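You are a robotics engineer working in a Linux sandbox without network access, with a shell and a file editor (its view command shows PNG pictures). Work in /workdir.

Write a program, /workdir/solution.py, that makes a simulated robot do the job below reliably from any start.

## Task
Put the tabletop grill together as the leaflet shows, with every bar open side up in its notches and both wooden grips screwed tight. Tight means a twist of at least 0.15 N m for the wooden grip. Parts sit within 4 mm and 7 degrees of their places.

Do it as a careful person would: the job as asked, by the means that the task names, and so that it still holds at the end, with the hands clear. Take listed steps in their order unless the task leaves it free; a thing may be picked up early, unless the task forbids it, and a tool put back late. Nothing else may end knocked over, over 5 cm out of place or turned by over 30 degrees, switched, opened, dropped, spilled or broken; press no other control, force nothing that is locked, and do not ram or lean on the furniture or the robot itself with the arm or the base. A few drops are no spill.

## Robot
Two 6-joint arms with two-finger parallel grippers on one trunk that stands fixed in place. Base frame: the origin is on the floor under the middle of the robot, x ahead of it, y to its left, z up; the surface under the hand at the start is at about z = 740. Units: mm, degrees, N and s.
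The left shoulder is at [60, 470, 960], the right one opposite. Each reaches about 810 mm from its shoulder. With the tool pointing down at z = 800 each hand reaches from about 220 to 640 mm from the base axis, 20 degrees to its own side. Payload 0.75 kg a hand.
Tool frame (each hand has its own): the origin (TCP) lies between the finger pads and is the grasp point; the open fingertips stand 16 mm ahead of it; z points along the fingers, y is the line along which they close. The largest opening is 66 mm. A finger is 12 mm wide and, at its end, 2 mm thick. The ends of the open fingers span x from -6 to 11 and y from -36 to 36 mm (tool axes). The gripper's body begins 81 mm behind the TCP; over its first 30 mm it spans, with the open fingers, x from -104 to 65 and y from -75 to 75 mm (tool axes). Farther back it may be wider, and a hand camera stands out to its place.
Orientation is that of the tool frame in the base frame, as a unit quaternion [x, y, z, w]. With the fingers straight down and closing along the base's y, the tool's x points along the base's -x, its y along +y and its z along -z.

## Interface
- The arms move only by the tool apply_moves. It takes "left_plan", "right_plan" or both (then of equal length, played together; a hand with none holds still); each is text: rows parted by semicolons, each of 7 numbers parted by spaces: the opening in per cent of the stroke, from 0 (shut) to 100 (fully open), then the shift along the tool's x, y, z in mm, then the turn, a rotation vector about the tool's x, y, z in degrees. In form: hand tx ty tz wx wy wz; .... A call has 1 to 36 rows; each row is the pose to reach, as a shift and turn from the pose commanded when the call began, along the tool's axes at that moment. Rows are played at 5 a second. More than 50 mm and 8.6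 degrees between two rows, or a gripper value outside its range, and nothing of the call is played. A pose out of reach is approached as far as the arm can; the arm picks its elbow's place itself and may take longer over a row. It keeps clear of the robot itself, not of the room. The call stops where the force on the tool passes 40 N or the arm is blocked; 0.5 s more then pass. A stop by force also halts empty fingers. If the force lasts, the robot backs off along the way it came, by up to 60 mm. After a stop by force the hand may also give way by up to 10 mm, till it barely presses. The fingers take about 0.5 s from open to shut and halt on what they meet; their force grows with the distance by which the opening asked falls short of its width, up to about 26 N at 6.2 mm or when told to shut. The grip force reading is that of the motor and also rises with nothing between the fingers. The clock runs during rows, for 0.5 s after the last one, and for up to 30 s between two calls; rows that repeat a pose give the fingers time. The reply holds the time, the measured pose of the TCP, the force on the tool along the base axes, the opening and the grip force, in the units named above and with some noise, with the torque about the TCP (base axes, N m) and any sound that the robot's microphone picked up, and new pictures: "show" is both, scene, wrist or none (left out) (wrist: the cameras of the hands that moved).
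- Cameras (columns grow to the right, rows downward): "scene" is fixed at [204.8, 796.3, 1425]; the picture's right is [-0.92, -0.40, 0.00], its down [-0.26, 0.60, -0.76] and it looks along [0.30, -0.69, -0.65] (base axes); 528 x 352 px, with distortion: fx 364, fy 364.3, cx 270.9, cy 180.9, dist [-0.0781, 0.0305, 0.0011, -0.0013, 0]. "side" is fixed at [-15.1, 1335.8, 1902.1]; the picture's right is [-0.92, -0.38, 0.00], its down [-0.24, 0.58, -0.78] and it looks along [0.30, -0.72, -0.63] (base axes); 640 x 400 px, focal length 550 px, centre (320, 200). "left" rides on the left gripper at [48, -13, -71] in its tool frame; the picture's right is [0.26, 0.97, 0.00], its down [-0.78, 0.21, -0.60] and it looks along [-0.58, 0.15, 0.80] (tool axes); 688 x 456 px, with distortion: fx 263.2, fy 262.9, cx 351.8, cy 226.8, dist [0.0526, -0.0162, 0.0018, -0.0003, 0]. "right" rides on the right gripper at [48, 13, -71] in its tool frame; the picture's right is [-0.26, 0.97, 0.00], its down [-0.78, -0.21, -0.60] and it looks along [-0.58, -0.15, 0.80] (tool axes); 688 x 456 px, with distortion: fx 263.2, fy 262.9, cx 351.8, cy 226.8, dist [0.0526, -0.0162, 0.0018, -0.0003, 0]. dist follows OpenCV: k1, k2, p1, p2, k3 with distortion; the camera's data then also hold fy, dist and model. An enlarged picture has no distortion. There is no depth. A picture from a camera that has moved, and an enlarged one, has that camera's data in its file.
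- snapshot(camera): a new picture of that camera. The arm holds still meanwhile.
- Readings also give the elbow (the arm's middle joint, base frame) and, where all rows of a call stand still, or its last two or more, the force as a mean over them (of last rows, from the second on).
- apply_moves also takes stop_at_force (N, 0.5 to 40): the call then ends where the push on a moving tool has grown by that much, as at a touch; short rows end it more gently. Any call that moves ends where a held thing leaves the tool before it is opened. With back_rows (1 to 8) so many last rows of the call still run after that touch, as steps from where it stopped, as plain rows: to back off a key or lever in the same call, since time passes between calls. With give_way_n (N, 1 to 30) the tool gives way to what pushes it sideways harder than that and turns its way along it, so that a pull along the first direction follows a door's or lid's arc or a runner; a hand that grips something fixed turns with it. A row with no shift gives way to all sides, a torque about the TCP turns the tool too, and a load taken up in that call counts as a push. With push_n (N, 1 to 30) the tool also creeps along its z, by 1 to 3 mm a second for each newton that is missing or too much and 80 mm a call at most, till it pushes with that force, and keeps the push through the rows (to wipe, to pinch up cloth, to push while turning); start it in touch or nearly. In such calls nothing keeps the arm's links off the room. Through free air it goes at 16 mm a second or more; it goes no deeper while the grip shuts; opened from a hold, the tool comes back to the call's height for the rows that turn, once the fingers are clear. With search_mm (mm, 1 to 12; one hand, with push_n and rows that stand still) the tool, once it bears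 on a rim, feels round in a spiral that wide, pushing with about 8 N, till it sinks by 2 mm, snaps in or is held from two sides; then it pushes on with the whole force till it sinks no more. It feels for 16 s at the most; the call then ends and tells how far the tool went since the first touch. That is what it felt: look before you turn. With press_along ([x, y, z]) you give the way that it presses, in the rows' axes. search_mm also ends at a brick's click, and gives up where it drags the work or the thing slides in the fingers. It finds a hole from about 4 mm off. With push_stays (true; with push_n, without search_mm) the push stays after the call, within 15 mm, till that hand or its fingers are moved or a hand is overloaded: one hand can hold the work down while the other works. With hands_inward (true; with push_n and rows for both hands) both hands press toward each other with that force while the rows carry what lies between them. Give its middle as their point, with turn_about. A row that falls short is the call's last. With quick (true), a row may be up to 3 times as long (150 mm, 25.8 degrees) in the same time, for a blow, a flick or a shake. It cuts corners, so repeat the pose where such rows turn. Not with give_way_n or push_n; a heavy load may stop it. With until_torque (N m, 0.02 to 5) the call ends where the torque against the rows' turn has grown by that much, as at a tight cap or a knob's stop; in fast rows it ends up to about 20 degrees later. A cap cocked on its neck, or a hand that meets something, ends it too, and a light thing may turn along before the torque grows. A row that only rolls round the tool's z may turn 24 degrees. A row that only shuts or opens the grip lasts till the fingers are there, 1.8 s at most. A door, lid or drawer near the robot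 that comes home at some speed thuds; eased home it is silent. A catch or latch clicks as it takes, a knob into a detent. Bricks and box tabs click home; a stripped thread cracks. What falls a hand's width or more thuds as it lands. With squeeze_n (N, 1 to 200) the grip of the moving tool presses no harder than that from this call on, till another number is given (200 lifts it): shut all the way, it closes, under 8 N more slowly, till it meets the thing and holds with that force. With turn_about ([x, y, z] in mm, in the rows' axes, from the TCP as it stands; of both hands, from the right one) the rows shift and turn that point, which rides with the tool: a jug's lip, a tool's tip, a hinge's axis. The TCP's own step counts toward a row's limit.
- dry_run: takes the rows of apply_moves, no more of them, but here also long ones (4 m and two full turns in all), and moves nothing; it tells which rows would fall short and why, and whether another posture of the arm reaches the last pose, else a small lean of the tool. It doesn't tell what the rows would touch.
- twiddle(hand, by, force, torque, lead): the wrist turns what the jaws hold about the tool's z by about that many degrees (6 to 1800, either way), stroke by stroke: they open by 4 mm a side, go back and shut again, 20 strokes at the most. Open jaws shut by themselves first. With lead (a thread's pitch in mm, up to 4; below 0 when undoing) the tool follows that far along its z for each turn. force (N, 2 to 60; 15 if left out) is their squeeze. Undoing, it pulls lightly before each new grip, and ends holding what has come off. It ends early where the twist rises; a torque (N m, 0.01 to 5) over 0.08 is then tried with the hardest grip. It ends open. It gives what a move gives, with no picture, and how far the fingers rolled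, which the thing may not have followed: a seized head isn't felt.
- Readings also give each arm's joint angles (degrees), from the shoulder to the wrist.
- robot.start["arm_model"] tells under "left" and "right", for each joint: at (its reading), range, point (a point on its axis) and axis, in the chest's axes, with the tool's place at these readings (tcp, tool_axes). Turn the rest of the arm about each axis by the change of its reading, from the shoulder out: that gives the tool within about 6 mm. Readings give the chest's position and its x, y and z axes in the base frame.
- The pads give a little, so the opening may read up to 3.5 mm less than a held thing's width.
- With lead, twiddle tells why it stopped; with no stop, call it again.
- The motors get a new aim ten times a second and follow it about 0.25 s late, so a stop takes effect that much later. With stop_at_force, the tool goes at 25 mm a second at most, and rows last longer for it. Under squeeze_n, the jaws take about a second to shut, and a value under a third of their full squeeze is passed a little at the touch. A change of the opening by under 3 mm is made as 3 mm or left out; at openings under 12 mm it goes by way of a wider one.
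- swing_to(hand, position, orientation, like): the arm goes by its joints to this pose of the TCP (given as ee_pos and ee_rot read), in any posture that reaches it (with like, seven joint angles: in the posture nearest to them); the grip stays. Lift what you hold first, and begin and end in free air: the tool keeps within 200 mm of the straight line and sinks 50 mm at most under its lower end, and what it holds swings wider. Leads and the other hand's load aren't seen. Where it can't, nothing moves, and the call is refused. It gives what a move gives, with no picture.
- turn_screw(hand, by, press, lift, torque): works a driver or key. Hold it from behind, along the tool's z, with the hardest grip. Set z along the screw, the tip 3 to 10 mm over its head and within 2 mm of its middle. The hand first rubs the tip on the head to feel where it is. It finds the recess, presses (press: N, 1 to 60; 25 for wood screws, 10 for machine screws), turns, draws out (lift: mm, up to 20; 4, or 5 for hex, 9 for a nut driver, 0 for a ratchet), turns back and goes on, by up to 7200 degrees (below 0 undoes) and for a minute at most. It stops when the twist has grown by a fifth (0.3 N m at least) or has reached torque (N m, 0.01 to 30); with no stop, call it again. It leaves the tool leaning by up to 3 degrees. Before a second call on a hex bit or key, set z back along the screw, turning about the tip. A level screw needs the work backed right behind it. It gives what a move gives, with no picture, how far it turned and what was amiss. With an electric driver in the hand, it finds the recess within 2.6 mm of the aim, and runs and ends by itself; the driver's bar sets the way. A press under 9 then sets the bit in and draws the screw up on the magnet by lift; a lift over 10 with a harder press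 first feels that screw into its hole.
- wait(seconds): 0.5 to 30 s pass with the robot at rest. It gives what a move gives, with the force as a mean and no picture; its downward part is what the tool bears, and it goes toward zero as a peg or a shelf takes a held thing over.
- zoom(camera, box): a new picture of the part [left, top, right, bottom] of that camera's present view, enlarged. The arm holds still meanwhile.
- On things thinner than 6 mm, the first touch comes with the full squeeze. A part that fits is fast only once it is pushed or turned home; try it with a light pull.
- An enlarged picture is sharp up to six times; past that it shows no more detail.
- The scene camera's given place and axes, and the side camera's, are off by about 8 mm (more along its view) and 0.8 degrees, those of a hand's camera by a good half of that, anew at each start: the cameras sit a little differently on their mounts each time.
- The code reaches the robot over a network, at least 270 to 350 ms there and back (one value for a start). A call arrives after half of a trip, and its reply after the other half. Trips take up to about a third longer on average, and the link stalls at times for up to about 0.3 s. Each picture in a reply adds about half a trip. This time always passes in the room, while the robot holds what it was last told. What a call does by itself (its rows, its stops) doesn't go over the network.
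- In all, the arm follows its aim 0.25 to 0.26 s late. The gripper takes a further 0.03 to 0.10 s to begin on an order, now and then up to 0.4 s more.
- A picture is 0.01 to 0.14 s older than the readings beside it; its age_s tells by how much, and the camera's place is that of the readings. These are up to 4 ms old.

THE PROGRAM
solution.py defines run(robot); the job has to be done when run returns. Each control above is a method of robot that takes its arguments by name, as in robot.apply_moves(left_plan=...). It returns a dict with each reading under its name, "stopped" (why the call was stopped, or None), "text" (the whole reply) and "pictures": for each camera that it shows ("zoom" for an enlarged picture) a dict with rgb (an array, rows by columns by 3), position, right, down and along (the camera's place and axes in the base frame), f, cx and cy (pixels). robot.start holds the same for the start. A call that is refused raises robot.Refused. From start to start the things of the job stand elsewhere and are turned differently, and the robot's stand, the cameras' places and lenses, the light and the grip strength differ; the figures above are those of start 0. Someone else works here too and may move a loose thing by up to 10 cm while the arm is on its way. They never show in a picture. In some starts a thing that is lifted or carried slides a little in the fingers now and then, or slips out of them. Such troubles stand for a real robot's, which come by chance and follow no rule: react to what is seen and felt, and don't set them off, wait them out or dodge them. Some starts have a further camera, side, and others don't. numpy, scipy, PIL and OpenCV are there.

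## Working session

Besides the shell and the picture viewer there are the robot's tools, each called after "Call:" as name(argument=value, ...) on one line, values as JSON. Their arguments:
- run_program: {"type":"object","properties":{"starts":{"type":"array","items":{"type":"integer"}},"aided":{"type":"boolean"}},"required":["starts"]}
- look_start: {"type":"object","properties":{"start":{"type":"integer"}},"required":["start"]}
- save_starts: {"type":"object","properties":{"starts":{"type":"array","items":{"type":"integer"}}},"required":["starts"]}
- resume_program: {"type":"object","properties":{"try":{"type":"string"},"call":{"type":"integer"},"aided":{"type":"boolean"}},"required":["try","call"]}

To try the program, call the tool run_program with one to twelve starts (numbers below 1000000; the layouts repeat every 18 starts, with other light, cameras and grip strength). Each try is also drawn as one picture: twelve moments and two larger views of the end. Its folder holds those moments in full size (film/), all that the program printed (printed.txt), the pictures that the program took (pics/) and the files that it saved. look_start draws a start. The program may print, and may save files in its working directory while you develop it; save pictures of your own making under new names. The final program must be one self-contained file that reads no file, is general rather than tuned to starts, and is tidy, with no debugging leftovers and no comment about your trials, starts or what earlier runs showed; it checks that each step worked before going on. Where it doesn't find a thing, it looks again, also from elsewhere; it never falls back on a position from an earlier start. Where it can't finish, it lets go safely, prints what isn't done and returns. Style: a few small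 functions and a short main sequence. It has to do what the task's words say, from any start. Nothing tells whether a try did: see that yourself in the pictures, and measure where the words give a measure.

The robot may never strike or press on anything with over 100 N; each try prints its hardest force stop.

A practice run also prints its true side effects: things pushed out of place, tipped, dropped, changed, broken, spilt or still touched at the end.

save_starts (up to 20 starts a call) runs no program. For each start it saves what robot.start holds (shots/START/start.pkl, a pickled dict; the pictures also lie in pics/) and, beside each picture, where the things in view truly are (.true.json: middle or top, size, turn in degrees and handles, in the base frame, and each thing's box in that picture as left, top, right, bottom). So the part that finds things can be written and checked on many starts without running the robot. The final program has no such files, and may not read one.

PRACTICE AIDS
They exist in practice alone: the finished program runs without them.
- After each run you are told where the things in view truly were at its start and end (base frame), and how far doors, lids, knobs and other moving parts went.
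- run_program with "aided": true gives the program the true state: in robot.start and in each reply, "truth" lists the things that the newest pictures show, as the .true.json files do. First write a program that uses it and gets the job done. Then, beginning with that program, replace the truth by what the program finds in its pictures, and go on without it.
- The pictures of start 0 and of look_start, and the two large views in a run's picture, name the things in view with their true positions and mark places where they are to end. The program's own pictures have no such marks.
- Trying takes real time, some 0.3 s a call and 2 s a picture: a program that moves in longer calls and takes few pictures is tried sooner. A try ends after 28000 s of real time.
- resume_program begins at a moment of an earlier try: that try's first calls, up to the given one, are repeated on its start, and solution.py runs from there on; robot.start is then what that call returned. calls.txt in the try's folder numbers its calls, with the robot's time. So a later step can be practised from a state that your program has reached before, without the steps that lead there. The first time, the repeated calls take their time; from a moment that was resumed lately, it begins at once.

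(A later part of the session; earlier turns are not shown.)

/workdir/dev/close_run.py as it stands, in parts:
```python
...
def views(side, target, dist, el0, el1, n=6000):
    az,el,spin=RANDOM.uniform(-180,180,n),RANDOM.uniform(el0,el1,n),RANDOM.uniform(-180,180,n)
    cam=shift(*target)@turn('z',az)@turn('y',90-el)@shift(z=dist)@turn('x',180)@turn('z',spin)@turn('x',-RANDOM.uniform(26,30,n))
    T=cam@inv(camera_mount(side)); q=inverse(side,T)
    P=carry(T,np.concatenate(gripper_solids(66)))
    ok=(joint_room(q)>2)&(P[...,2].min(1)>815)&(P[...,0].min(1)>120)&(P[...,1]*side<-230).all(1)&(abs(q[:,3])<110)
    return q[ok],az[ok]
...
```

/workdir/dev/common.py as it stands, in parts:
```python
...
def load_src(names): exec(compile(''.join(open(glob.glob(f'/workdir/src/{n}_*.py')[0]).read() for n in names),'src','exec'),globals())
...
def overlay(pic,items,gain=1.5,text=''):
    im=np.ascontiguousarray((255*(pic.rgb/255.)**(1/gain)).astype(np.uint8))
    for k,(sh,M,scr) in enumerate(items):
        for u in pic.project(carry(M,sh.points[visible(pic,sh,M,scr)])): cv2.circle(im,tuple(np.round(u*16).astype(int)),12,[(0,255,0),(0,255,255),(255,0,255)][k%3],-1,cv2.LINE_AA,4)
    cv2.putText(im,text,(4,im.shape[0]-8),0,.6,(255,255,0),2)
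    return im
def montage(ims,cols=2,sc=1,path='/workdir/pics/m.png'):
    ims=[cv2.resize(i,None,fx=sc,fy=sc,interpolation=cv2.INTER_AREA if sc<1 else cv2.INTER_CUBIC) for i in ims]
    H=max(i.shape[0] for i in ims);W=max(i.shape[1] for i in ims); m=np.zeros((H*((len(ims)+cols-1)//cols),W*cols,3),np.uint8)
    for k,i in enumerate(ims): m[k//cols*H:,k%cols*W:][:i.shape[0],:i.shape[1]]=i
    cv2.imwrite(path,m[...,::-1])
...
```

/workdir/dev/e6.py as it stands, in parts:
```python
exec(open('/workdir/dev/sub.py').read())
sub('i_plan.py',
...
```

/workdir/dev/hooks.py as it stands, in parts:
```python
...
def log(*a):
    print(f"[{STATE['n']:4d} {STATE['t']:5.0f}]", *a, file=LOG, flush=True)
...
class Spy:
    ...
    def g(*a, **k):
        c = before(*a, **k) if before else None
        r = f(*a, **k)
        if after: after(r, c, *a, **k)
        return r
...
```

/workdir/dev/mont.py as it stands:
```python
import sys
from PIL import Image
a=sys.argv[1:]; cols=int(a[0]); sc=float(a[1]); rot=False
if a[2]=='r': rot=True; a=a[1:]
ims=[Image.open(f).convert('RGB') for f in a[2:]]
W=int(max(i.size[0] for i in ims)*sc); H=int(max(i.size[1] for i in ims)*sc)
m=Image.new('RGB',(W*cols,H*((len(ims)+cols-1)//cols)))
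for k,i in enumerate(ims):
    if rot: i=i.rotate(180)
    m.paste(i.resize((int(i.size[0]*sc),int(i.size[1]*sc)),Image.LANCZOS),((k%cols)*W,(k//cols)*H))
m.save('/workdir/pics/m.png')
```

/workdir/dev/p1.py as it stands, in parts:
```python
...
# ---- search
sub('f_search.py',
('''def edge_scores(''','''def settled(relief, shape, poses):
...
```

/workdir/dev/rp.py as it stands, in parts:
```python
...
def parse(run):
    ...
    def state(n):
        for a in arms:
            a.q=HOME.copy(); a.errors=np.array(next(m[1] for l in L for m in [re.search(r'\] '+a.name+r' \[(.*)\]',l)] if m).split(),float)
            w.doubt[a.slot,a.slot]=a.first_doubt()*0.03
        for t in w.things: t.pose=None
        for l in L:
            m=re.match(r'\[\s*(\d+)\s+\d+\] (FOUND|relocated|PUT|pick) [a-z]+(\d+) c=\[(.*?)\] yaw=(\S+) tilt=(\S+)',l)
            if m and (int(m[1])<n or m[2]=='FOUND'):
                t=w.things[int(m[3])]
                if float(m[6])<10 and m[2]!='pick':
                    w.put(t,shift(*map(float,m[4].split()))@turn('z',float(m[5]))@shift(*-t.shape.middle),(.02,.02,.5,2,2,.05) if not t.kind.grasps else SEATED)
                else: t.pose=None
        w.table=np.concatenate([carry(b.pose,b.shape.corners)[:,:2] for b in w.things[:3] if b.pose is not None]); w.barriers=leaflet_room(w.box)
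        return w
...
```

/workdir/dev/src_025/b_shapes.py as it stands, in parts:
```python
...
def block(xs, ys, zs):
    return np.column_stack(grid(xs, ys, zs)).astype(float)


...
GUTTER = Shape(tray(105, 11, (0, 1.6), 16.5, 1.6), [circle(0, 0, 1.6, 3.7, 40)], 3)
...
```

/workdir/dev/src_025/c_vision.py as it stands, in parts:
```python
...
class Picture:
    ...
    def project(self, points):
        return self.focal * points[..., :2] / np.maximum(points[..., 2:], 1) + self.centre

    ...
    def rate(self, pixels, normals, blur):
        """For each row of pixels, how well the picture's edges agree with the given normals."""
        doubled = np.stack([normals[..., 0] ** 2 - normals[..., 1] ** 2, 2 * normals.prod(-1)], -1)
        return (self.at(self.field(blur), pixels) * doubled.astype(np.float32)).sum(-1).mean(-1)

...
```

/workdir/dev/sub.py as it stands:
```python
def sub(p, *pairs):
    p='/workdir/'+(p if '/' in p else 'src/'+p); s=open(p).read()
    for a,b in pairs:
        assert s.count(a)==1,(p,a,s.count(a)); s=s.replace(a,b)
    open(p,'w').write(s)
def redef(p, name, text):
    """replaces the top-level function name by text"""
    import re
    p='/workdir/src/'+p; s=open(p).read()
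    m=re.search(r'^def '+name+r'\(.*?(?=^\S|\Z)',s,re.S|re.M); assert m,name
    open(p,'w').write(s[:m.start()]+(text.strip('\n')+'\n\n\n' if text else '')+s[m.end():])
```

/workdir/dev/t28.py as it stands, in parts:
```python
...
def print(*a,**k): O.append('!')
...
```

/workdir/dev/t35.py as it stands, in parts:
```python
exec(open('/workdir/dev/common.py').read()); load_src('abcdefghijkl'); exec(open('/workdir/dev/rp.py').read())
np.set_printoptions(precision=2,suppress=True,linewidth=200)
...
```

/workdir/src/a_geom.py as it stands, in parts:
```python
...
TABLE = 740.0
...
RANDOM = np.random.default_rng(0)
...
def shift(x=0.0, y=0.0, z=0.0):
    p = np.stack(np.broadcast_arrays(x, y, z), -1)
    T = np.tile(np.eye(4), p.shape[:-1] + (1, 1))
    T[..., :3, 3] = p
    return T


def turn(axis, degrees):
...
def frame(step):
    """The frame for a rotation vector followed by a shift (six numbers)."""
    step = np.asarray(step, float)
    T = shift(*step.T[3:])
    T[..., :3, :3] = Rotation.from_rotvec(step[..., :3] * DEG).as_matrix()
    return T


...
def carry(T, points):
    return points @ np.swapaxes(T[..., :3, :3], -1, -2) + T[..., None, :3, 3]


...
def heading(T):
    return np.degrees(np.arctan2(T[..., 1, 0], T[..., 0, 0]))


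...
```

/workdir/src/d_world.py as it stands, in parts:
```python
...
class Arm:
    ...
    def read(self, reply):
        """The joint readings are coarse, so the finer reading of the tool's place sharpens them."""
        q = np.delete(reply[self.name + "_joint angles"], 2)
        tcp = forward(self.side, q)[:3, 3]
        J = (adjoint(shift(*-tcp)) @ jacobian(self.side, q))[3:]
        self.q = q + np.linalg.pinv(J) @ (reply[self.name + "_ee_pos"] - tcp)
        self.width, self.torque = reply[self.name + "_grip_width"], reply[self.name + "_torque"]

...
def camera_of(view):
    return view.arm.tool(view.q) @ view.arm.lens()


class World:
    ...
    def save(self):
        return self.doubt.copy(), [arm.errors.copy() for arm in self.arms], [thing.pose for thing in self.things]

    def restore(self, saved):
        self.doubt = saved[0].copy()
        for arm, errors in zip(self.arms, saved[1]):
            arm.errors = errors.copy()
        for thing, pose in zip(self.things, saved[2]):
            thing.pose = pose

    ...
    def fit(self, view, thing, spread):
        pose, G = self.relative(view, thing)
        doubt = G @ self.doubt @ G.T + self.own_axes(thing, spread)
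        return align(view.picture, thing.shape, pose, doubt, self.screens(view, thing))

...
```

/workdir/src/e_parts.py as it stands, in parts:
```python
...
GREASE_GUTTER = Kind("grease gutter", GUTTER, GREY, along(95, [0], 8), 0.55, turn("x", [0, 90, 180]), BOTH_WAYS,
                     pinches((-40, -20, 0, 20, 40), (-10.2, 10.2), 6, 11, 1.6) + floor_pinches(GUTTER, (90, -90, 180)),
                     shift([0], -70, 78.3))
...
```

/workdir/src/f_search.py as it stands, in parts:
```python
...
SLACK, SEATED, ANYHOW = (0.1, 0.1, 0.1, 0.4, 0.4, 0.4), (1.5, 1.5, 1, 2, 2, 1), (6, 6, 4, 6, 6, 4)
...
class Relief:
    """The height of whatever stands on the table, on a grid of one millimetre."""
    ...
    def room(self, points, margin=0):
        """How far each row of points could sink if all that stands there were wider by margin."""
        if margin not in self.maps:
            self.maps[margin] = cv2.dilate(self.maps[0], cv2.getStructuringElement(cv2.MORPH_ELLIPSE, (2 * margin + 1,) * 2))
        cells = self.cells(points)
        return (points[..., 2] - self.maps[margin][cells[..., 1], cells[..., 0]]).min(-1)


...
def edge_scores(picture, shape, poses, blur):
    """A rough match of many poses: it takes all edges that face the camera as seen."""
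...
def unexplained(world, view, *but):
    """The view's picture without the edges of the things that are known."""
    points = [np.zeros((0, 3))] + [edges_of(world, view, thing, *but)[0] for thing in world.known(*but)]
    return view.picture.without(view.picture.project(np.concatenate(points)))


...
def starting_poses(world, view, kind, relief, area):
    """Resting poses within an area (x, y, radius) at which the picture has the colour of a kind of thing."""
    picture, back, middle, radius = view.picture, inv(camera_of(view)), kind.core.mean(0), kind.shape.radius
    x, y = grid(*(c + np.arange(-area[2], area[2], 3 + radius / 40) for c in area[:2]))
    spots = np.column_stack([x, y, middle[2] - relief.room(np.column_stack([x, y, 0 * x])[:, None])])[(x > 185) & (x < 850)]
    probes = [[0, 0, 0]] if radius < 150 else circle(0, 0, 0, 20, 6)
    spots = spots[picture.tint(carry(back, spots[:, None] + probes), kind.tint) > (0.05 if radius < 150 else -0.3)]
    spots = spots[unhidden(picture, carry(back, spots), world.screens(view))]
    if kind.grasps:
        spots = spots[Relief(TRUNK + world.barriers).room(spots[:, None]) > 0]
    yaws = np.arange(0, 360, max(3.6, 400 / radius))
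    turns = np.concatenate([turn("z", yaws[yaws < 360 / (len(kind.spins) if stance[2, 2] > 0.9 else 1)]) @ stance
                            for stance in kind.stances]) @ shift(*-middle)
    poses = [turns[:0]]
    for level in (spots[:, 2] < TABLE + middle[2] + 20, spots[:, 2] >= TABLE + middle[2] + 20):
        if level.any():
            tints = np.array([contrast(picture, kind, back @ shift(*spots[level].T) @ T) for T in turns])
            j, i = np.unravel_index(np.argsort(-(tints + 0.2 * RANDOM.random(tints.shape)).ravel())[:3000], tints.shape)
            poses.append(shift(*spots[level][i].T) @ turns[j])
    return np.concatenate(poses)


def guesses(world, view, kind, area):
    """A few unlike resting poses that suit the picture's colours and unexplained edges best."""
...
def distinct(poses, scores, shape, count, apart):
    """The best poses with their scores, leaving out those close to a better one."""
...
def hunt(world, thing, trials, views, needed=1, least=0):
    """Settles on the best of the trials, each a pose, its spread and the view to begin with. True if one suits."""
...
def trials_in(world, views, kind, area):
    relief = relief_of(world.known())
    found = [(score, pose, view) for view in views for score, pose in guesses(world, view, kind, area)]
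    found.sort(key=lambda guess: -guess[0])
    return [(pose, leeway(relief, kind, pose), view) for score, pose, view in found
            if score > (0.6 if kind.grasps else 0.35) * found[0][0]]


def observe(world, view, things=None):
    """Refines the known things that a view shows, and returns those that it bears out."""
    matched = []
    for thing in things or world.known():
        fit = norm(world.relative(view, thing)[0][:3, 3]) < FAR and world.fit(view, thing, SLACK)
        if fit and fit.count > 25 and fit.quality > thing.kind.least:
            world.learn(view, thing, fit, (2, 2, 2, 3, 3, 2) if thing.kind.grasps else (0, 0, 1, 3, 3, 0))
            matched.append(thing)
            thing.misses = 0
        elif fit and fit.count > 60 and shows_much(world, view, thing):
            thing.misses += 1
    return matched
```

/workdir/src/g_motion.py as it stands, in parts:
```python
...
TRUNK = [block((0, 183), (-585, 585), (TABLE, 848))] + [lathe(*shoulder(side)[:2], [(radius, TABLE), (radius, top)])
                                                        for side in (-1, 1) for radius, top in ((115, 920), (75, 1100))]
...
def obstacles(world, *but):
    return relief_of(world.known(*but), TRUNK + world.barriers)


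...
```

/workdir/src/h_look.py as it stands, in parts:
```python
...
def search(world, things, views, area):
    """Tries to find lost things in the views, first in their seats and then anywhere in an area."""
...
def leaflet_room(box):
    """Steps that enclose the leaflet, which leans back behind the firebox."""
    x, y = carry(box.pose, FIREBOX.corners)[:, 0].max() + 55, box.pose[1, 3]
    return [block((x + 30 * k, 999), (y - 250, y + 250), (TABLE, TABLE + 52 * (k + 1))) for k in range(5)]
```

```bash
cd /workdir && ls runs/025_start72/v05[3-5]* ; grep -n "DROPPING" runs/025_start72/log.txt | cut -c1-300; python3 dev/mont.py 2 1 runs/025_start72/v0542.jpg runs/025_start72/v0546.jpg runs/025_start72/v0549.jpg runs/025_start72/v0552.jpg
```

```text
runs/025_start72/v0542.jpg
runs/025_start72/v0546.jpg
runs/025_start72/v0549.jpg
runs/025_start72/v0552.jpg
runs/025_start72/v0556.jpg
runs/025_start72/v0559.jpg
507:[ 322   641] DROPPING pan3 c=[473.  -33.  885.8] yaw=-76.6 tilt=14.1
624:[ 384   754] DROPPING cup4 c=[ 541.7 -134.7  854.6] yaw=-11.8 tilt=1.1
750:[ 451   879] DROPPING gutter5 c=[403.2  49.8 887.9] yaw=94.3 tilt=6.0
1269:[ 716  1427] DROPPING bearer6 c=[393.4  92.4 915.5] yaw=78.7 tilt=0.9
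```

View /workdir/pics/m.png

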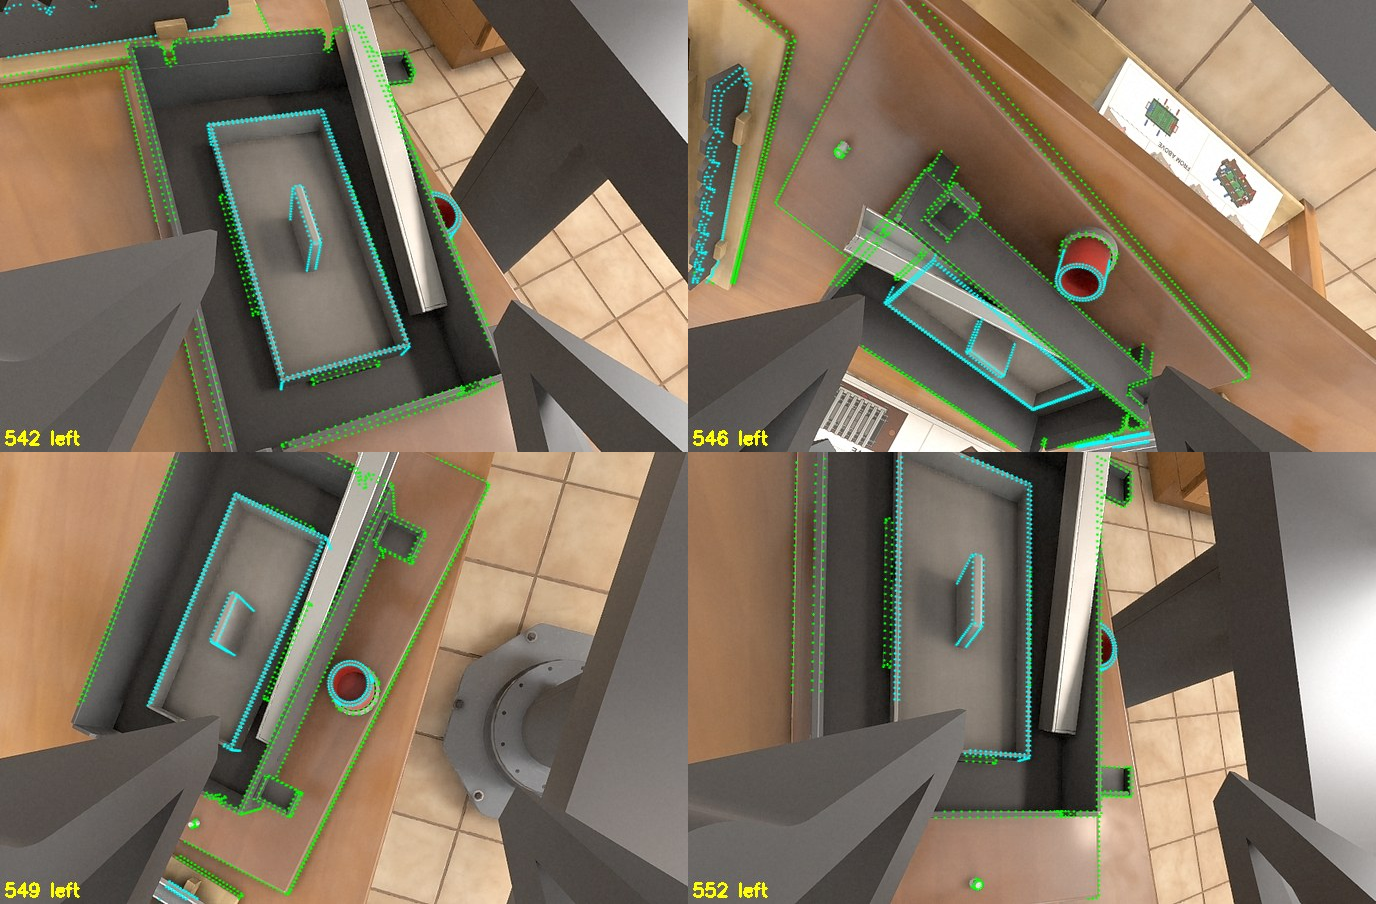

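```bash
cd /workdir/dev && sed -n 1,137p ../src/c_vision.py | sed -n 1,75p; cat > t59.py <<'E'
exec(open('common.py').read()); load_src('abcdefghijkl'); exec(open('rp.py').read())
np.set_printoptions(precision=1,suppress=True,linewidth=200)
calls,view,state=parse('025_start72'); w=state(539); g=w.things[5]; g.pose=None
vs=[view(n) for n in (542,546,549,552)]; ims=[]
for v in vs:
    observe(w,v); t0=time.time(); gs=guesses(w,v,GREASE_GUTTER,(381,57,230))
    for s,P in gs: print(v.picture.n,'%.2f'%s,carry(P,GUTTER.middle[None])[0],'yaw %.0f pitch %.0f roll %.0f'%(heading(P),np.degrees(np.arcsin(P[2,0])),np.degrees(np.arctan2(P[2,1],P[2,2]))),round(time.time()-t0,1))
    ims.append(overlay(v.picture,[(GUTTER,inv(camera_of(v))@P,[]) for s,P in gs]))
montage(ims,2,.8)
E
python3 t59.py
```

```text
# ---------------------------------------------------------------- pictures

class Picture:
    """A hand camera's picture without distortion or colour cast. Poses given to it are in the camera's axes."""

    def __init__(self, data, cast=0):
        rgb, size = data["rgb"], data["rgb"].shape[1::-1]
        lens = np.array([[data["f"], 0, data["cx"]], [0, data.get("fy", data["f"]), data["cy"]], [0, 0, 1]])
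        if "dist" in data:
            straight = cv2.getOptimalNewCameraMatrix(lens, np.array(data["dist"]), size, 0)[0]
            rgb, lens = cv2.undistort(rgb, lens, np.array(data["dist"]), None, straight), straight
        self.rgb, self.size, self.focal, self.centre = rgb, np.array(size), lens.diagonal()[:2], lens[:2, 2]
        self.log, self.blind = cv2.GaussianBlur(np.log(rgb.astype(np.float32) + 20) - cast, (0, 0), 0.8), 0

    def project(self, points):
        return self.focal * points[..., :2] / np.maximum(points[..., 2:], 1) + self.centre

    def shows(self, points, border=4):
        pixels = self.project(points)
        return (points[..., 2] > 20) & (pixels > border).all(-1) & (pixels < self.size - 1 - border).all(-1)

    def at(self, image, pixels, border=cv2.BORDER_CONSTANT):
        """Reads an image at a table of pixels."""
        parts = np.array_split(pixels.astype(np.float32), 1 + len(pixels) // 30000)
        return np.concatenate([cv2.remap(image, part, None, cv2.INTER_LINEAR, borderMode=border) for part in parts])

    def normals(self, points, along):
        tangent = unit(self.project(points + 0.1 * along) - self.project(points))
        return tangent[..., ::-1] * (-1, 1)

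    @functools.lru_cache(24)
    def field(self, blur):
        """How clearly an edge runs through each pixel, as a vector at twice the angle of its normal."""
        if blur:
            return cv2.GaussianBlur(self.field(0), (0, 0), blur)
        gx, gy = (cv2.Sobel(self.log, cv2.CV_32F, *order) / 4 for order in ((1, 0), (0, 1)))
        doubled = np.dstack([(gx * gx - gy * gy).sum(2), (2 * gx * gy).sum(2)]) * (1 - self.blind)
        return unit(doubled) * np.clip((np.sqrt(norm(doubled, axis=2, keepdims=True)) - 0.03) / 0.2, 0, 1)

    def without(self, pixels):
        """A copy that is blind to the edges at these pixels."""
        picture, mask = copy.copy(self), np.zeros(self.size[::-1], np.uint8)
        mask[tuple(np.round(pixels).astype(int).T[::-1])] = 1
        picture.blind = cv2.dilate(mask, np.ones((5, 5), np.uint8))[..., None]
        return picture

    def rate(self, pixels, normals, blur):
        """For each row of pixels, how well the picture's edges agree with the given normals."""
        doubled = np.stack([normals[..., 0] ** 2 - normals[..., 1] ** 2, 2 * normals.prod(-1)], -1)
        return (self.at(self.field(blur), pixels) * doubled.astype(np.float32)).sum(-1).mean(-1)

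    def tint(self, points, weights):
        """How well the colours at each row of points suit a thing, from -1 to 1."""
        colours = self.at(self.log, self.project(points))
        return (np.clip(colours @ weights[:3] + weights[3], -1, 1) * self.shows(points)).mean(-1)

    def nearest_edges(self, pixels, normals, reach):
        """How far along its normal each pixel's nearest edge lies, and how clear it is (0 to 1)."""
        steps = np.arange(-reach - 2, reach + 3)
        across = pixels[:, None] + normals[:, None] * steps[:, None]
        profile = np.mean([self.at(self.log, across + t * normals[:, None, ::-1] * (1, -1), cv2.BORDER_REPLICATE)
                           for t in (-3, -1.5, 0, 1.5, 3)], 0)
        slope = norm(profile[:, 2:] - profile[:, :-2], axis=2)
        peaks = (slope[:, 1:-1] >= slope[:, :-2]) & (slope[:, 1:-1] > slope[:, 2:])
        best = (np.minimum(slope[:, 1:-1], 0.3) * peaks * np.exp(-2 * (steps[2:-2] / reach) ** 2)).argmax(1)
        rows = np.arange(len(best))
        a, b, c = (slope[rows, best + k] for k in range(3))
        offset = steps[2:-2][best] + np.clip(0.5 * (a - c) / (a - 2 * b + c - 1e-9), -0.5, 0.5)
        return offset, np.clip((b - 0.025) / 0.1, 0, 1) * peaks[rows, best]

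    def slopes(self, pose, points):
        """How the pixels of a shape's points move with a small step of the shape."""
        moved = carry(pose @ frame(1e-3 * np.eye(6)), points)
        return np.moveaxis(self.project(moved) - self.project(carry(pose, points)), 0, -1) * 1e3

542 0.62 [239.7  48.8 778.5] yaw -150 pitch -14 roll 90 1.2
542 0.59 [185.3  17.8 751. ] yaw -150 pitch 0 roll 90 1.2
542 0.57 [196.7  24.9 751. ] yaw -150 pitch 0 roll 90 1.2
546 0.32 [246.2 151.1 751. ] yaw -84 pitch 0 roll 90 1.1
546 0.31 [259.9 152.6 748.2] yaw 90 pitch 0 roll 180 1.1
546 0.31 [253.5  66.5 751. ] yaw -91 pitch 0 roll 90 1.1
549 0.43 [221.9 158.1 751. ] yaw 89 pitch 0 roll 90 1.1
549 0.42 [223.4 130.3 751. ] yaw 90 pitch 0 roll 90 1.1
549 0.40 [207.4 146.6 751. ] yaw 118 pitch 0 roll 90 1.1
552 0.70 [196.2  18.  751. ] yaw -151 pitch 0 roll 90 1.1
552 0.65 [188.9 113.4 751. ] yaw -170 pitch 0 roll 90 1.1
552 0.64 [182.7  11.4 751. ] yaw -152 pitch 0 roll 90 1.1
```

View /workdir/pics/m.png

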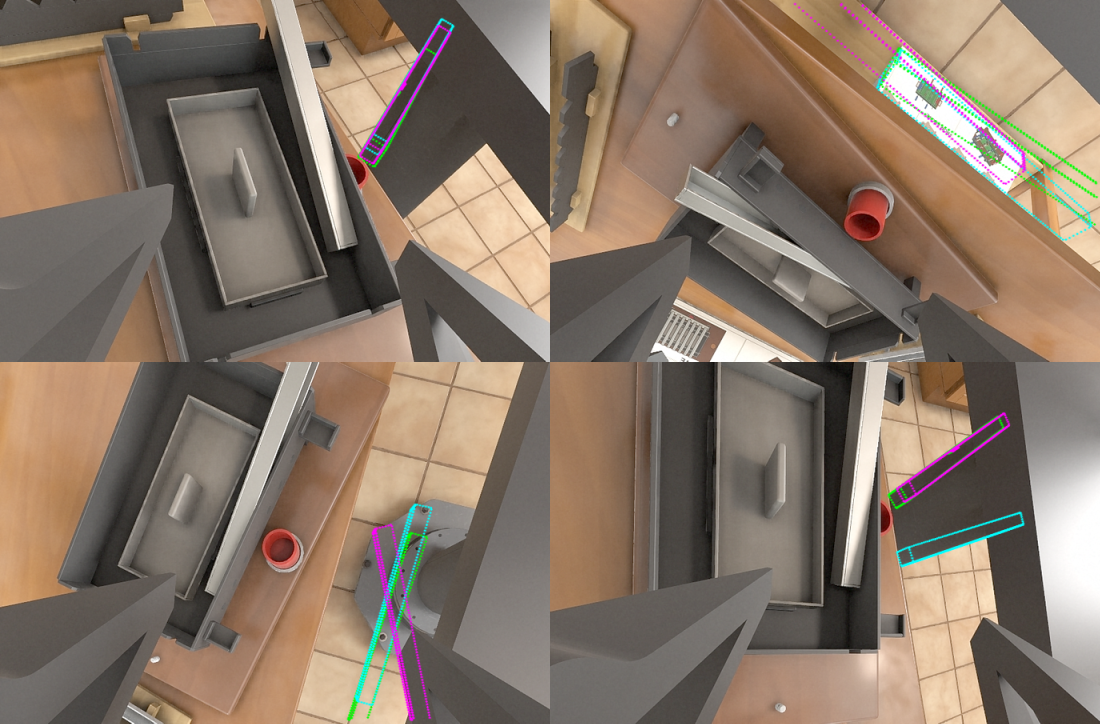

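```bash
cd /workdir/dev && python3 - <<'E'
exec(open('/workdir/dev/sub.py').read())
sub('f_search.py',("""        spots = spots[Relief(TRUNK + world.barriers).room(spots[:, None]) > 0]
""","""        spots = spots[(spots[:, 0] > world.table[:, 0].min() - 10) & (Relief(world.barriers).room(spots[:, None]) > 0)]
"""))
sub('dev/rp.py',("w.barriers=leaflet_room(w.box)","w.barriers=leaflet_room(w.box); w.table=np.concatenate([w.table,w.table*(0,1)+(float(next(l for l in L if '] edge ' in l).split()[-1]),0)])"))
E
python3 t59.py
```

```text
542 0.45 [422.2 114.9 832.7] yaw 70 pitch 8 roll 90 1.5
542 0.44 [429.1 136.9 834.7] yaw 71 pitch 8 roll 90 1.5
542 0.42 [417.9 103.3 830.4] yaw 70 pitch 8 roll 90 1.5
546 0.29 [394.9 169.4 842. ] yaw 162 pitch 16 roll -0 1.3
546 0.28 [500.6 140.8 810.5] yaw -15 pitch -28 roll 180 1.3
546 0.26 [394.  164.5 842. ] yaw 166 pitch 16 roll 0 1.3
549 0.38 [375.2  57.2 843.2] yaw 77 pitch 0 roll 0 1.3
549 0.36 [368.8  58.4 843.2] yaw 82 pitch 0 roll 0 1.3
549 0.34 [370.8  70.3 843.2] yaw 82 pitch 0 roll 0 1.3
552 0.65 [321.7  85.7 807.9] yaw 28 pitch 34 roll 90 1.4
552 0.56 [314.2  82.1 802.1] yaw 28 pitch 30 roll 90 1.4
552 0.51 [400.4 110.3 841.7] yaw -114 pitch -2 roll 180 1.4
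```

View /workdir/pics/m.png

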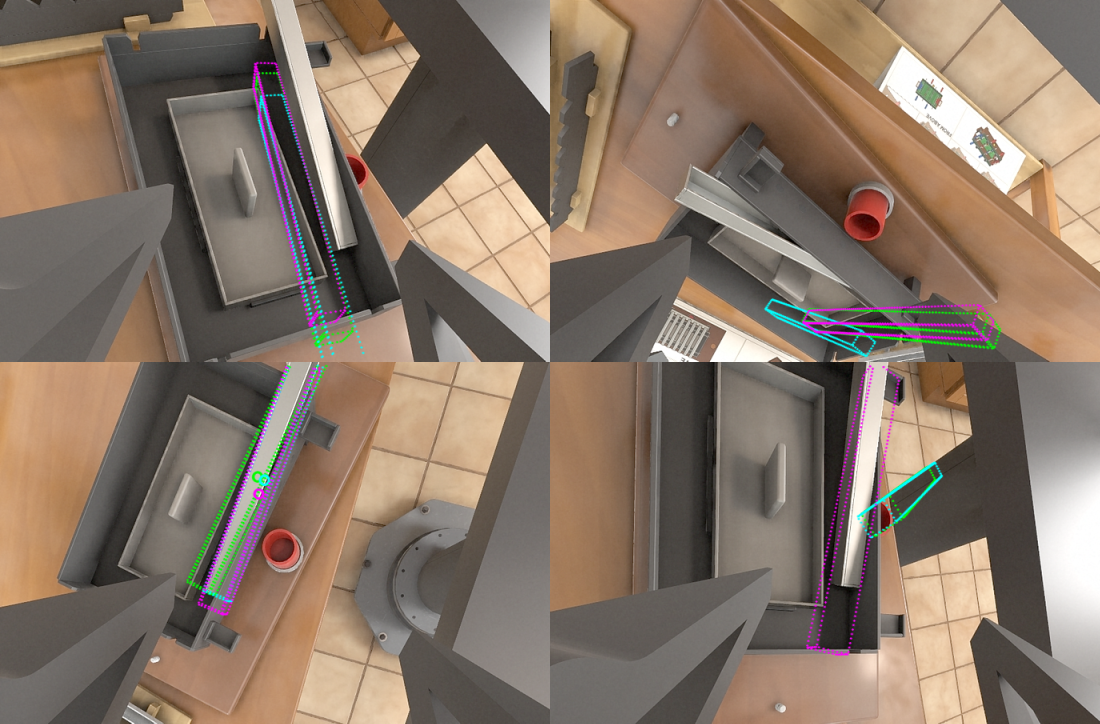

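```bash
cd /workdir && cat dev/drop.py; ls -d runs/*start* | wc -l; for r in runs/02[0-5]_start*; do grep -H "\] FIND" $r/log.txt | grep -v "FIND \(pan3\|cup4\|gutter5\|grip1[56]\|bar[0-9]*\|bearer[67]\) .*XX" | awk -F'[][]' '{split($2,a," "); if (a[1]>90) print $1, a[1], $3}' | cut -c6-50 | awk '{printf "%s ", $0} END{if(NR)print ""}' | sed 's/(np.float64([-0-9.]*//g; s/\/log.txt://g; s/FIND//g' | sed -E 's/ [0-9]{3}_start[0-9]+//g' | cut -c1-250; done
```

```text
# ======== development only: the fingers open in mid-carry, to practise what follows a slip
DROP = {"rng": None, "armed": False, "count": 0}
_lower, _follow = lower, follow
def lower(world, thing, step, slack):
    if DROP["rng"] is None: DROP["rng"] = np.random.default_rng(int(abs(world.robot.start["left_ft_force"][0] * 1000 + world.arms[0].errors[0] * 1e4)))
    chance = {"bar": 0.15, "bearer": 0.3}.get(thing.kind.name, 0.3 if thing.kind.name != "wooden grip" else 0.15)
    DROP["armed"] = DROP["count"] < 4 and not getattr(thing, "dropped", False) and DROP["rng"].random() < chance
    return _lower(world, thing, step, slack)
def follow(world, arm, path, **k):
    if DROP["armed"] and arm.held and len(path) > 4:
        DROP["armed"] = False; DROP["count"] += 1; thing = arm.held; thing.dropped = True
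        _follow(world, arm, path[:DROP["rng"].integers(2, len(path))])
        log("DROPPING", nm(thing), rel(thing))
        arm.opening = OPEN; command(world, arm, [arm.aim] * 3); arm.opening = 0; command(world, arm, [arm.aim] * 3)
        r = world.robot.robot.snapshot(camera="scene"); STATE["n"] += 1
        for t in r.get("truth") or []:
            if t["name"].split()[-1] == thing.kind.name.split()[-1]: log("   truth", t["name"], t["centre"], t.get("yaw"), t.get("tilt"))
        thing.lose(); arm.adrift = True
        raise Trouble("dropped for practice")
    return _follow(world, arm, path, **k)
LIMIT[:] = 4500, 26
73
020_start39 644   grip15 (np.flo 
020_start40 261   gutter5 (np.fl 
020_start42 280   pan3 (np.float 906   bar13 (450, 0) 906   bar14 (450, 0) 977   bar13 (np.floa 998   bar8 (np.float 1019   bar8 (np.floa 1041   bar8 (np.floa 1059   bar8 (np.floa 1082   bar8 (np.floa 1100   bar8 (np.floa 1207   grip15 (np.fl 1304   
020_start49 691   bar11 (np.floa 
020_start51 104   grip15 (np.flo 198   grip15 (np.flo 332   grip16 (np.flo 338   grip15 (np.flo 440   grip15 (np.flo 525   grip15 (np.flo 612   grip15 (np.flo 697   grip15 (np.flo 792   grip15 (np.flo 884   grip15 (np.flo 973   grip15 (np.flo 1302   
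020_start53 113   grip15 (np.flo 214   grip15 (np.flo 337   grip15 (np.flo 451   grip15 (np.flo 
023_start57 154   grip15 (np.flo 
023_start60 244   gutter5 (np.fl 
023_start64 199   grip16 (np.flo 641   bar8 (np.float 
025_start72 328   pan3 (np.float 390   cup4 (np.float 457   gutter5 (np.fl 488   gutter5 (np.fl 512   gutter5 (np.fl 539   gutter5 (np.fl 595   gutter5 (np.fl 722   bearer6 (np.fl 745   bearer6 (np.fl 1046   bar10 (np.flo 
025_start73 100   pan3 (np.float 224   gutter5 (np.fl 667   bar10 (np.floa 692   bar14 (np.floa 836   grip16 (np.flo 
025_start75 361   gutter5 (np.fl 456   bar14 (np.floa 475   bar14 (np.floa 498   bar14 (np.floa 522   bar14 (np.floa 542   bar14 (np.floa 558   bar14 (np.floa 578   bar14 (np.floa 594   bar14 (np.floa 609   bar14 (np.floa 665   bar14 (np.floa 
025_start77 258   bearer7 (np.fl 355   bar10 (np.floa 613   grip15 (np.flo 
025_start81 567   bar10 (np.floa 596   bar11 (np.floa 
025_start82 364   bearer7 (np.fl 423   bearer6 (np.fl 533   bar12 (np.floa 593   bar10 (np.floa 
025_start85 215   cup4 (np.float 358   bearer7 (np.fl 
025_start87 175   pan3 (np.float 421   bar14 (np.floa 449   bar12 (np.floa grep: runs/022_start11/log.txt: No such file or directory
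```

```bash
cd /workdir/dev && cat > t60.py <<'E'
exec(open('common.py').read()); load_src('abcdefghijkl'); exec(open('rp.py').read())
np.set_printoptions(precision=0,suppress=True,linewidth=200)
EP=[('025_start72',457,5),('025_start72',488,5),('025_start72',512,5),('025_start72',539,5),('025_start72',722,6),('025_start72',745,6),('025_start72',1046,10),
('025_start73',224,5),('025_start73',667,10),('025_start73',692,14),('025_start75',361,5),('025_start75',456,14),('025_start77',258,7),('025_start77',355,10),('025_start81',567,10),('025_start81',596,11),
('025_start82',423,6),('025_start82',533,12),('025_start82',593,10),('025_start85',358,7),('025_start87',421,14),('023_start60',244,5),('023_start64',641,8),('020_start49',691,11),('020_start40',261,5)]
def show(t): 
    if t.pose is None: return 'lost'.ljust(40)
    P=t.pose; return ('%s y%4.0f p%3.0f r%4.0f'%(carry(P,t.shape.middle[None])[0],heading(P),np.degrees(np.arcsin(P[2,0])),np.degrees(np.arctan2(P[2,1],P[2,2])))).ljust(40)
def qual(w,t,vs): return ' '.join('%.2f'%(f.quality) if f else '-' for v in vs for f in [w.fit(v,t,SLACK)]) if t.pose is not None else ''
def episode(k):
    run,n,i=EP[k]; calls,view,state=parse(run); w=state(n); t=w.things[i]; t.pose=None
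    L=open(f'/workdir/runs/{run}/log.txt').read().splitlines()
    seen=[int(m[1]) for l in L for m in [re.search(r' see (\d+) ',l)] if m and int(m[1])>n]; seen=list(dict.fromkeys(seen))[:2]
    m=next(m for l in L for m in [re.match(r'\[\s*(\d+).*FIND \w+?%d \(\D*64\((.*?)\), \D*64\((.*?)\)'%i,l)] if m and int(m[1])==n)
    vs=[view(c) for c in seen]
    for v in vs: observe(w,v)
    return w,t,vs,(float(m[2]),float(m[3]),230)
if __name__=='__main__':
  ims=[]
  for k in (map(int,sys.argv[1:]) if len(sys.argv)>1 else range(len(EP))):
    w,t,vs,area=episode(k); saved=w.save(); t0=time.time()
    tr=trials_in(w,vs[-1:],t.kind,area)
    hunt(w,t,tr,vs); a=show(t)+qual(w,t,vs).ljust(10); w.restore(saved); t1=time.time()
    hunt(w,t,tr+leaning(w,vs,t.kind,tr),vs)
    print(k,EP[k][0][-2:],t.kind.name[-6:].ljust(6),a,'|',show(t),qual(w,t,vs),'%.0f %.0f'%(t1-t0,time.time()-t1),flush=True)
    ims.append(overlay(vs[-1].picture,[(t.shape,inv(camera_of(vs[-1]))@t.pose,[])] if t.pose is not None else [],text=str(k)))
  montage(ims,5,.45)
E
python3 - <<'E'
exec(open('/workdir/dev/sub.py').read())
sub('f_search.py',('''def observe(world, view, things=None):''','''def leaning(world, views, kind, trials):
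    """More trials for a long part, which may lean on anything: a random search from the best ones, judged in all views."""
    shape, found = kind.shape, []
    eyes = [(unexplained(world, view), inv(camera_of(view))) for view in views]
    for pose, _, first in trials[:3 * (len(views) > 1 and len(kind.stances) > 1 and len(kind.spins) == 2)]:
        poses = pose[None] @ shift(*shape.middle)
        for size in (4, 3, 2.2, 1.6, 1.2, 0.8):
            poses = np.repeat(poses, 1200 // len(poses), 0)
            poses = poses @ frame(RANDOM.normal(size=(len(poses), 6)) * size * (10, 2, 2, 6, 2.5, 2.5))
            scores = sum(edge_scores(picture, shape, back @ poses @ shift(*-shape.middle),
                                     np.ceil(size * 2.5 * picture.focal[0] / norm((back @ pose)[:3, 3])) / 2) for picture, back in eyes)
            poses = poses[np.argsort(-scores)[:12]]
        found.append((poses[0] @ shift(*-shape.middle), ANYHOW, first))
    return found


def observe(world, view, things=None):'''))
E
timeout 570 python3 t60.py
```

```text
0 72 gutter lost                                               | [419. -44. 800.] y -49 p-37 r 138        0.26 0.73 2 3
1 72 gutter lost                                               | [277.  79. 752.] y  97 p 19 r  68        0.28 0.87 2 3
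2 72 gutter lost                                               | [379.  61. 825.] y  77 p-14 r  88        0.97 1.00 2 3
3 72 gutter lost                                               | [518.  67. 863.] y -16 p-26 r 173        0.20 0.87 2 3
4 72 bearer [381.  29. 821.] y  79 p -8 r  -4       0.46 0.66  | [381.  27. 823.] y  79 p-11 r  -4        0.50 0.66 2 3
5 72 bearer [376. -10. 809.] y  81 p  9 r  -5       0.29 0.80  | [395.  94. 831.] y  78 p  0 r  -3        0.67 0.76 2 3
6 72 bar    lost                                               | [426.  -2. 850.] y 164 p  5 r   4        0.95 0.59 2 3
7 73 gutter [ 374. -385.  757.] y-179 p  0 r  -0    0.78 0.87  | [ 374. -385.  757.] y   1 p -0 r   0     0.78 0.87 2 3
8 73 bar    [456. 134. 745.] y  -2 p  0 r   0       0.82 0.81  | [455. 129. 746.] y  -2 p  0 r -60        0.95 0.81 2 3
9 73 bar    [376. 302. 764.] y 171 p -0 r  -0       0.87 0.94  | [376. 302. 764.] y 171 p -0 r  -0        0.87 0.94 2 3
10 75 gutter [ 542. -167.  767.] y  -1 p -3 r  98    0.72 0.93  | [ 543. -167.  768.] y  -1 p -4 r  98     0.73 0.92 2 3
11 75 bar    [452.  -2. 848.] y-179 p  0 r-179       0.71 0.91  | [452.  -2. 848.] y-179 p  0 r-179        0.71 0.91 2 3
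12 77 bearer [ 403. -109.  767.] y  -1 p -0 r  -0    0.97 0.95  | [ 403. -109.  767.] y  -1 p -0 r  -0     0.97 0.95 1 3
13 77 bar    lost                                               | [447. 386. 753.] y 173 p -6 r  -1        0.79 0.81 1 3
14 81 bar    [466. 228. 763.] y   3 p -0 r  -1       0.71 0.78  | [465. 228. 764.] y   3 p -0 r   4        0.96 0.88 2 3
15 81 bar    [462. 287. 765.] y   3 p  0 r   1       0.87 0.89  | [462. 287. 765.] y   3 p  0 r   1        0.88 0.89 2 3
16 82 bearer lost                                               | lost                                      1 2
17 82 bar    [604. 480. 764.] y 173 p  0 r   2       0.94 0.66  | [604. 480. 762.] y 173 p -0 r   3        0.94 0.74 2 3
18 82 bar    [603. 481. 762.] y 173 p -1 r  -1       0.97 0.93  | [604. 483. 758.] y 174 p  2 r -10        0.87 0.83 2 3
19 85 bearer [ 397. -301.  767.] y   3 p  0 r  -0    0.77 0.76  | [ 397. -301.  767.] y   3 p  0 r  -0     0.77 0.76 1 2
20 87 bar    [557. 453. 746.] y  -9 p  0 r  61       0.94 0.85  | [557. 453. 746.] y  -9 p  0 r  61        0.94 0.85 2 3
21 60 gutter [ 358. -393.  756.] y 178 p  0 r  -0    0.95 0.94  | [ 358. -393.  756.] y 178 p  0 r  -0     0.95 0.94 2 3
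22 64 bar    [572. 284. 749.] y 173 p  0 r  89       0.76 0.94  | [572. 284. 749.] y 173 p  0 r  89        0.76 0.94 1 3Traceback (most recent call last):
  File "/workdir/dev/t60.py", line 21, in <module>
    w,t,vs,area=episode(k); saved=w.save(); t0=time.time()
                ~~~~~~~^^^
  File "/workdir/dev/t60.py", line 11, in episode
    run,n,i=EP[k]; calls,view,state=parse(run); w=state(n); t=w.things[i]; t.pose=None
                                                  ~~~~~^^^
  File "<string>", line 30, in state
StopIteration
```

View /workdir/pics/m.png

```text
The path /workdir/pics/m.png does not exist. Please provide a valid path.
```

```bash
cd /workdir/dev && sed -i "s/,('020_start49',691,11),('020_start40',261,5)//" t60.py && cat > t61.py <<'E'
exec(open('t60.py').read().split("if __name__")[0]); ims=[]
for k in map(int,sys.argv[1:]):
    w,t,vs,area=episode(k); tr=trials_in(w,vs[-1:],t.kind,area)
    for v in vs: ims.append(overlay(v.picture,[(t.shape,inv(camera_of(v))@P,[]) for P,_,_ in tr],text=f'{k} {v.picture.n}'))
montage(ims,4,.55)
E
python3 t61.py 0 1 3 16 6 13
```

```text
(no output)
```

View /workdir/pics/m.png

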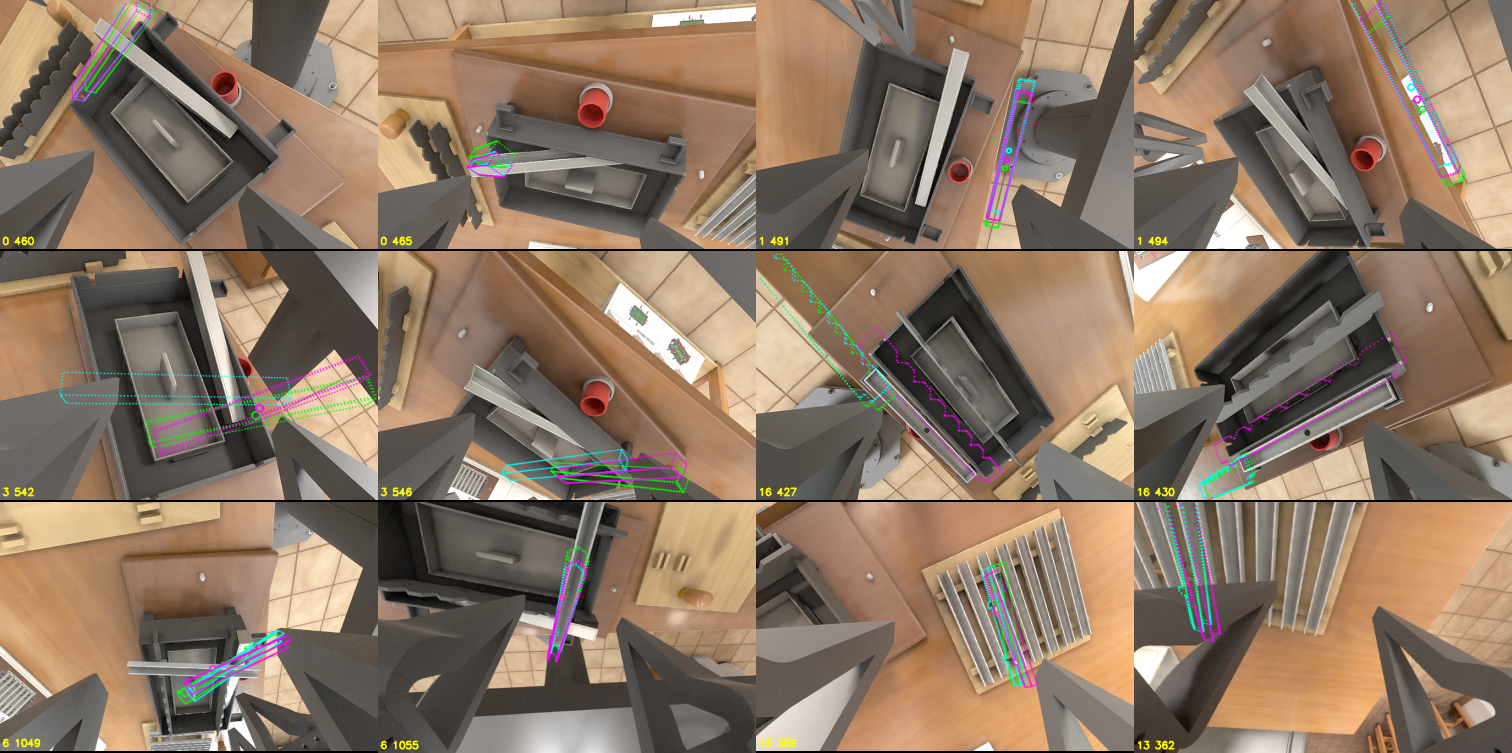

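```bash
cd /workdir/dev && python3 - <<'E'
exec(open('/workdir/dev/sub.py').read())
redef('f_search.py','leaning','''
def leaning(world, views, kind, area):
    """Trials for a long part, which may lean on anything: lines in space along which all views show unexplained edges,
    refined by a random search."""
    if len(views) < 2 or not kind.grasps or kind.shape.high[0] < 86:
        return []
    shape, relief, count, trials = kind.shape, obstacles(world), 600 * area[2] + 30000, []
    eyes = [(unexplained(world, view), inv(camera_of(view))) for view in views]
    scales = [picture.focal[0] / norm(carry(back, np.array([[*area[:2], TABLE + 50]]))) for picture, back in eyes]
    x, y = (RANDOM.uniform(c - area[2], c + area[2], count) for c in area[:2])
    poses = shift(x, y, TABLE + RANDOM.uniform(2, 125, count)) @ turn("z", RANDOM.uniform(0, 360, count))
    poses = poses @ turn("y", RANDOM.normal(0, 9, count))
    axis = carry(poses, block(np.linspace(-0.95, 0.95, 12) * shape.high[0], [0], [0]))
    rests = (x > world.table[:, 0].min()) & (relief.room(axis) > 0) & (relief.room(axis, 10) < 20)
    poses, scores = poses[rests], 1
    for (picture, back), scale in zip(eyes, scales):
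        points = carry(back, axis[rests])
        normals = picture.normals(points, (back @ poses)[:, None, :3, 0])
        scores = scores * (0.02 + picture.rate(picture.project(points), normals, np.ceil(6 * scale)).clip(0))
    for _, pose in distinct(poses, scores, shape, 4, 60):
        poses = pose @ turn("x", np.arange(0, 360, 30))
        for size in (3.5, 3, 2.2, 1.6, 1.2, 0.8):
            poses = np.repeat(poses, 80, 0) @ frame(RANDOM.normal(size=(960, 6)) * size * (10, 1.5, 1.5, 8, 2, 2))
            scores = sum(edge_scores(picture, shape, back @ poses @ shift(*-shape.middle), np.ceil(size * scale * 2.5) / 2)
                         for (picture, back), scale in zip(eyes, scales))
            poses = poses[np.argsort(-scores)[:12]]
        trials.append((poses[0] @ shift(*-shape.middle), ANYHOW, views[-1]))
    return trials
''')
sub('dev/t60.py',("leaning(w,vs,t.kind,tr)","leaning(w,vs,t.kind,area)"))
E
timeout 570 python3 t60.py | cut -c1-12,61-
```

```text
0 72 gutter    | [392.  55. 825.] y  87 p-14 r  91        0.95 0.97 2 4
1 72 gutter    | [278.  15. 747.] y  86 p-10 r  69        0.40 0.82 2 3
2 72 gutter    | [379.  61. 825.] y  77 p-14 r  88        0.97 1.00 2 4
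3 72 gutter    | lost                                      2 3
4 72 bearer 3  | [381.  30. 824.] y  78 p-12 r  -4        0.50 0.64 2 4
5 72 bearer 8  | [389.  65. 831.] y  78 p -0 r  -3        0.55 0.74 2 4
6 72 bar       | [426.  -2. 851.] y 164 p  5 r  -0        0.97 0.69 2 3
7 73 gutter 7  | [ 374. -385.  757.] y   1 p -0 r   0     0.78 0.87 2 4
8 73 bar    9  | [455. 129. 746.] y  -2 p  0 r -60        0.95 0.81 2 4
9 73 bar    4  | [376. 302. 763.] y 171 p  0 r   0        0.87 0.95 2 4
10 75 gutter92  | [ 539. -169.  777.] y  -3 p  4 r  99     0.82 0.84 2 4
11 75 bar   91  | [451.  -2. 847.] y-179 p  0 r-179        0.70 0.91 2 4
12 77 bearer95  | [ 403. -109.  767.] y  -1 p -0 r  -0     0.97 0.95 1 3
13 77 bar       | [445. 390. 746.] y  -6 p -4 r   8        0.84 - 1 3
14 81 bar   83  | [465. 228. 763.] y   3 p -0 r   4        0.97 0.83 2 4
15 81 bar   89  | [463. 287. 765.] y   3 p  0 r   1        0.87 0.89 2 4
16 82 bearer    | [539.  76. 776.] y  89 p -5 r 147        0.47 0.66 2 4
17 82 bar   69  | [603. 480. 760.] y  -7 p -1 r  -2        0.94 0.74 2 4
18 82 bar   92  | [604. 483. 760.] y  -7 p -0 r  12        0.84 0.97 2 4
19 85 bearer    | [ 367. -303.  766.] y-177 p -0 r-180     0.81 0.89 1 3
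20 87 bar   85  | [557. 453. 746.] y  -9 p  0 r  61        0.94 0.85 2 4
21 60 gutter94  | [ 358. -393.  756.] y 178 p  0 r  -0     0.95 0.93 2 4
22 64 bar   94  | [572. 284. 749.] y 173 p  0 r  89        0.76 0.94 2 4
```

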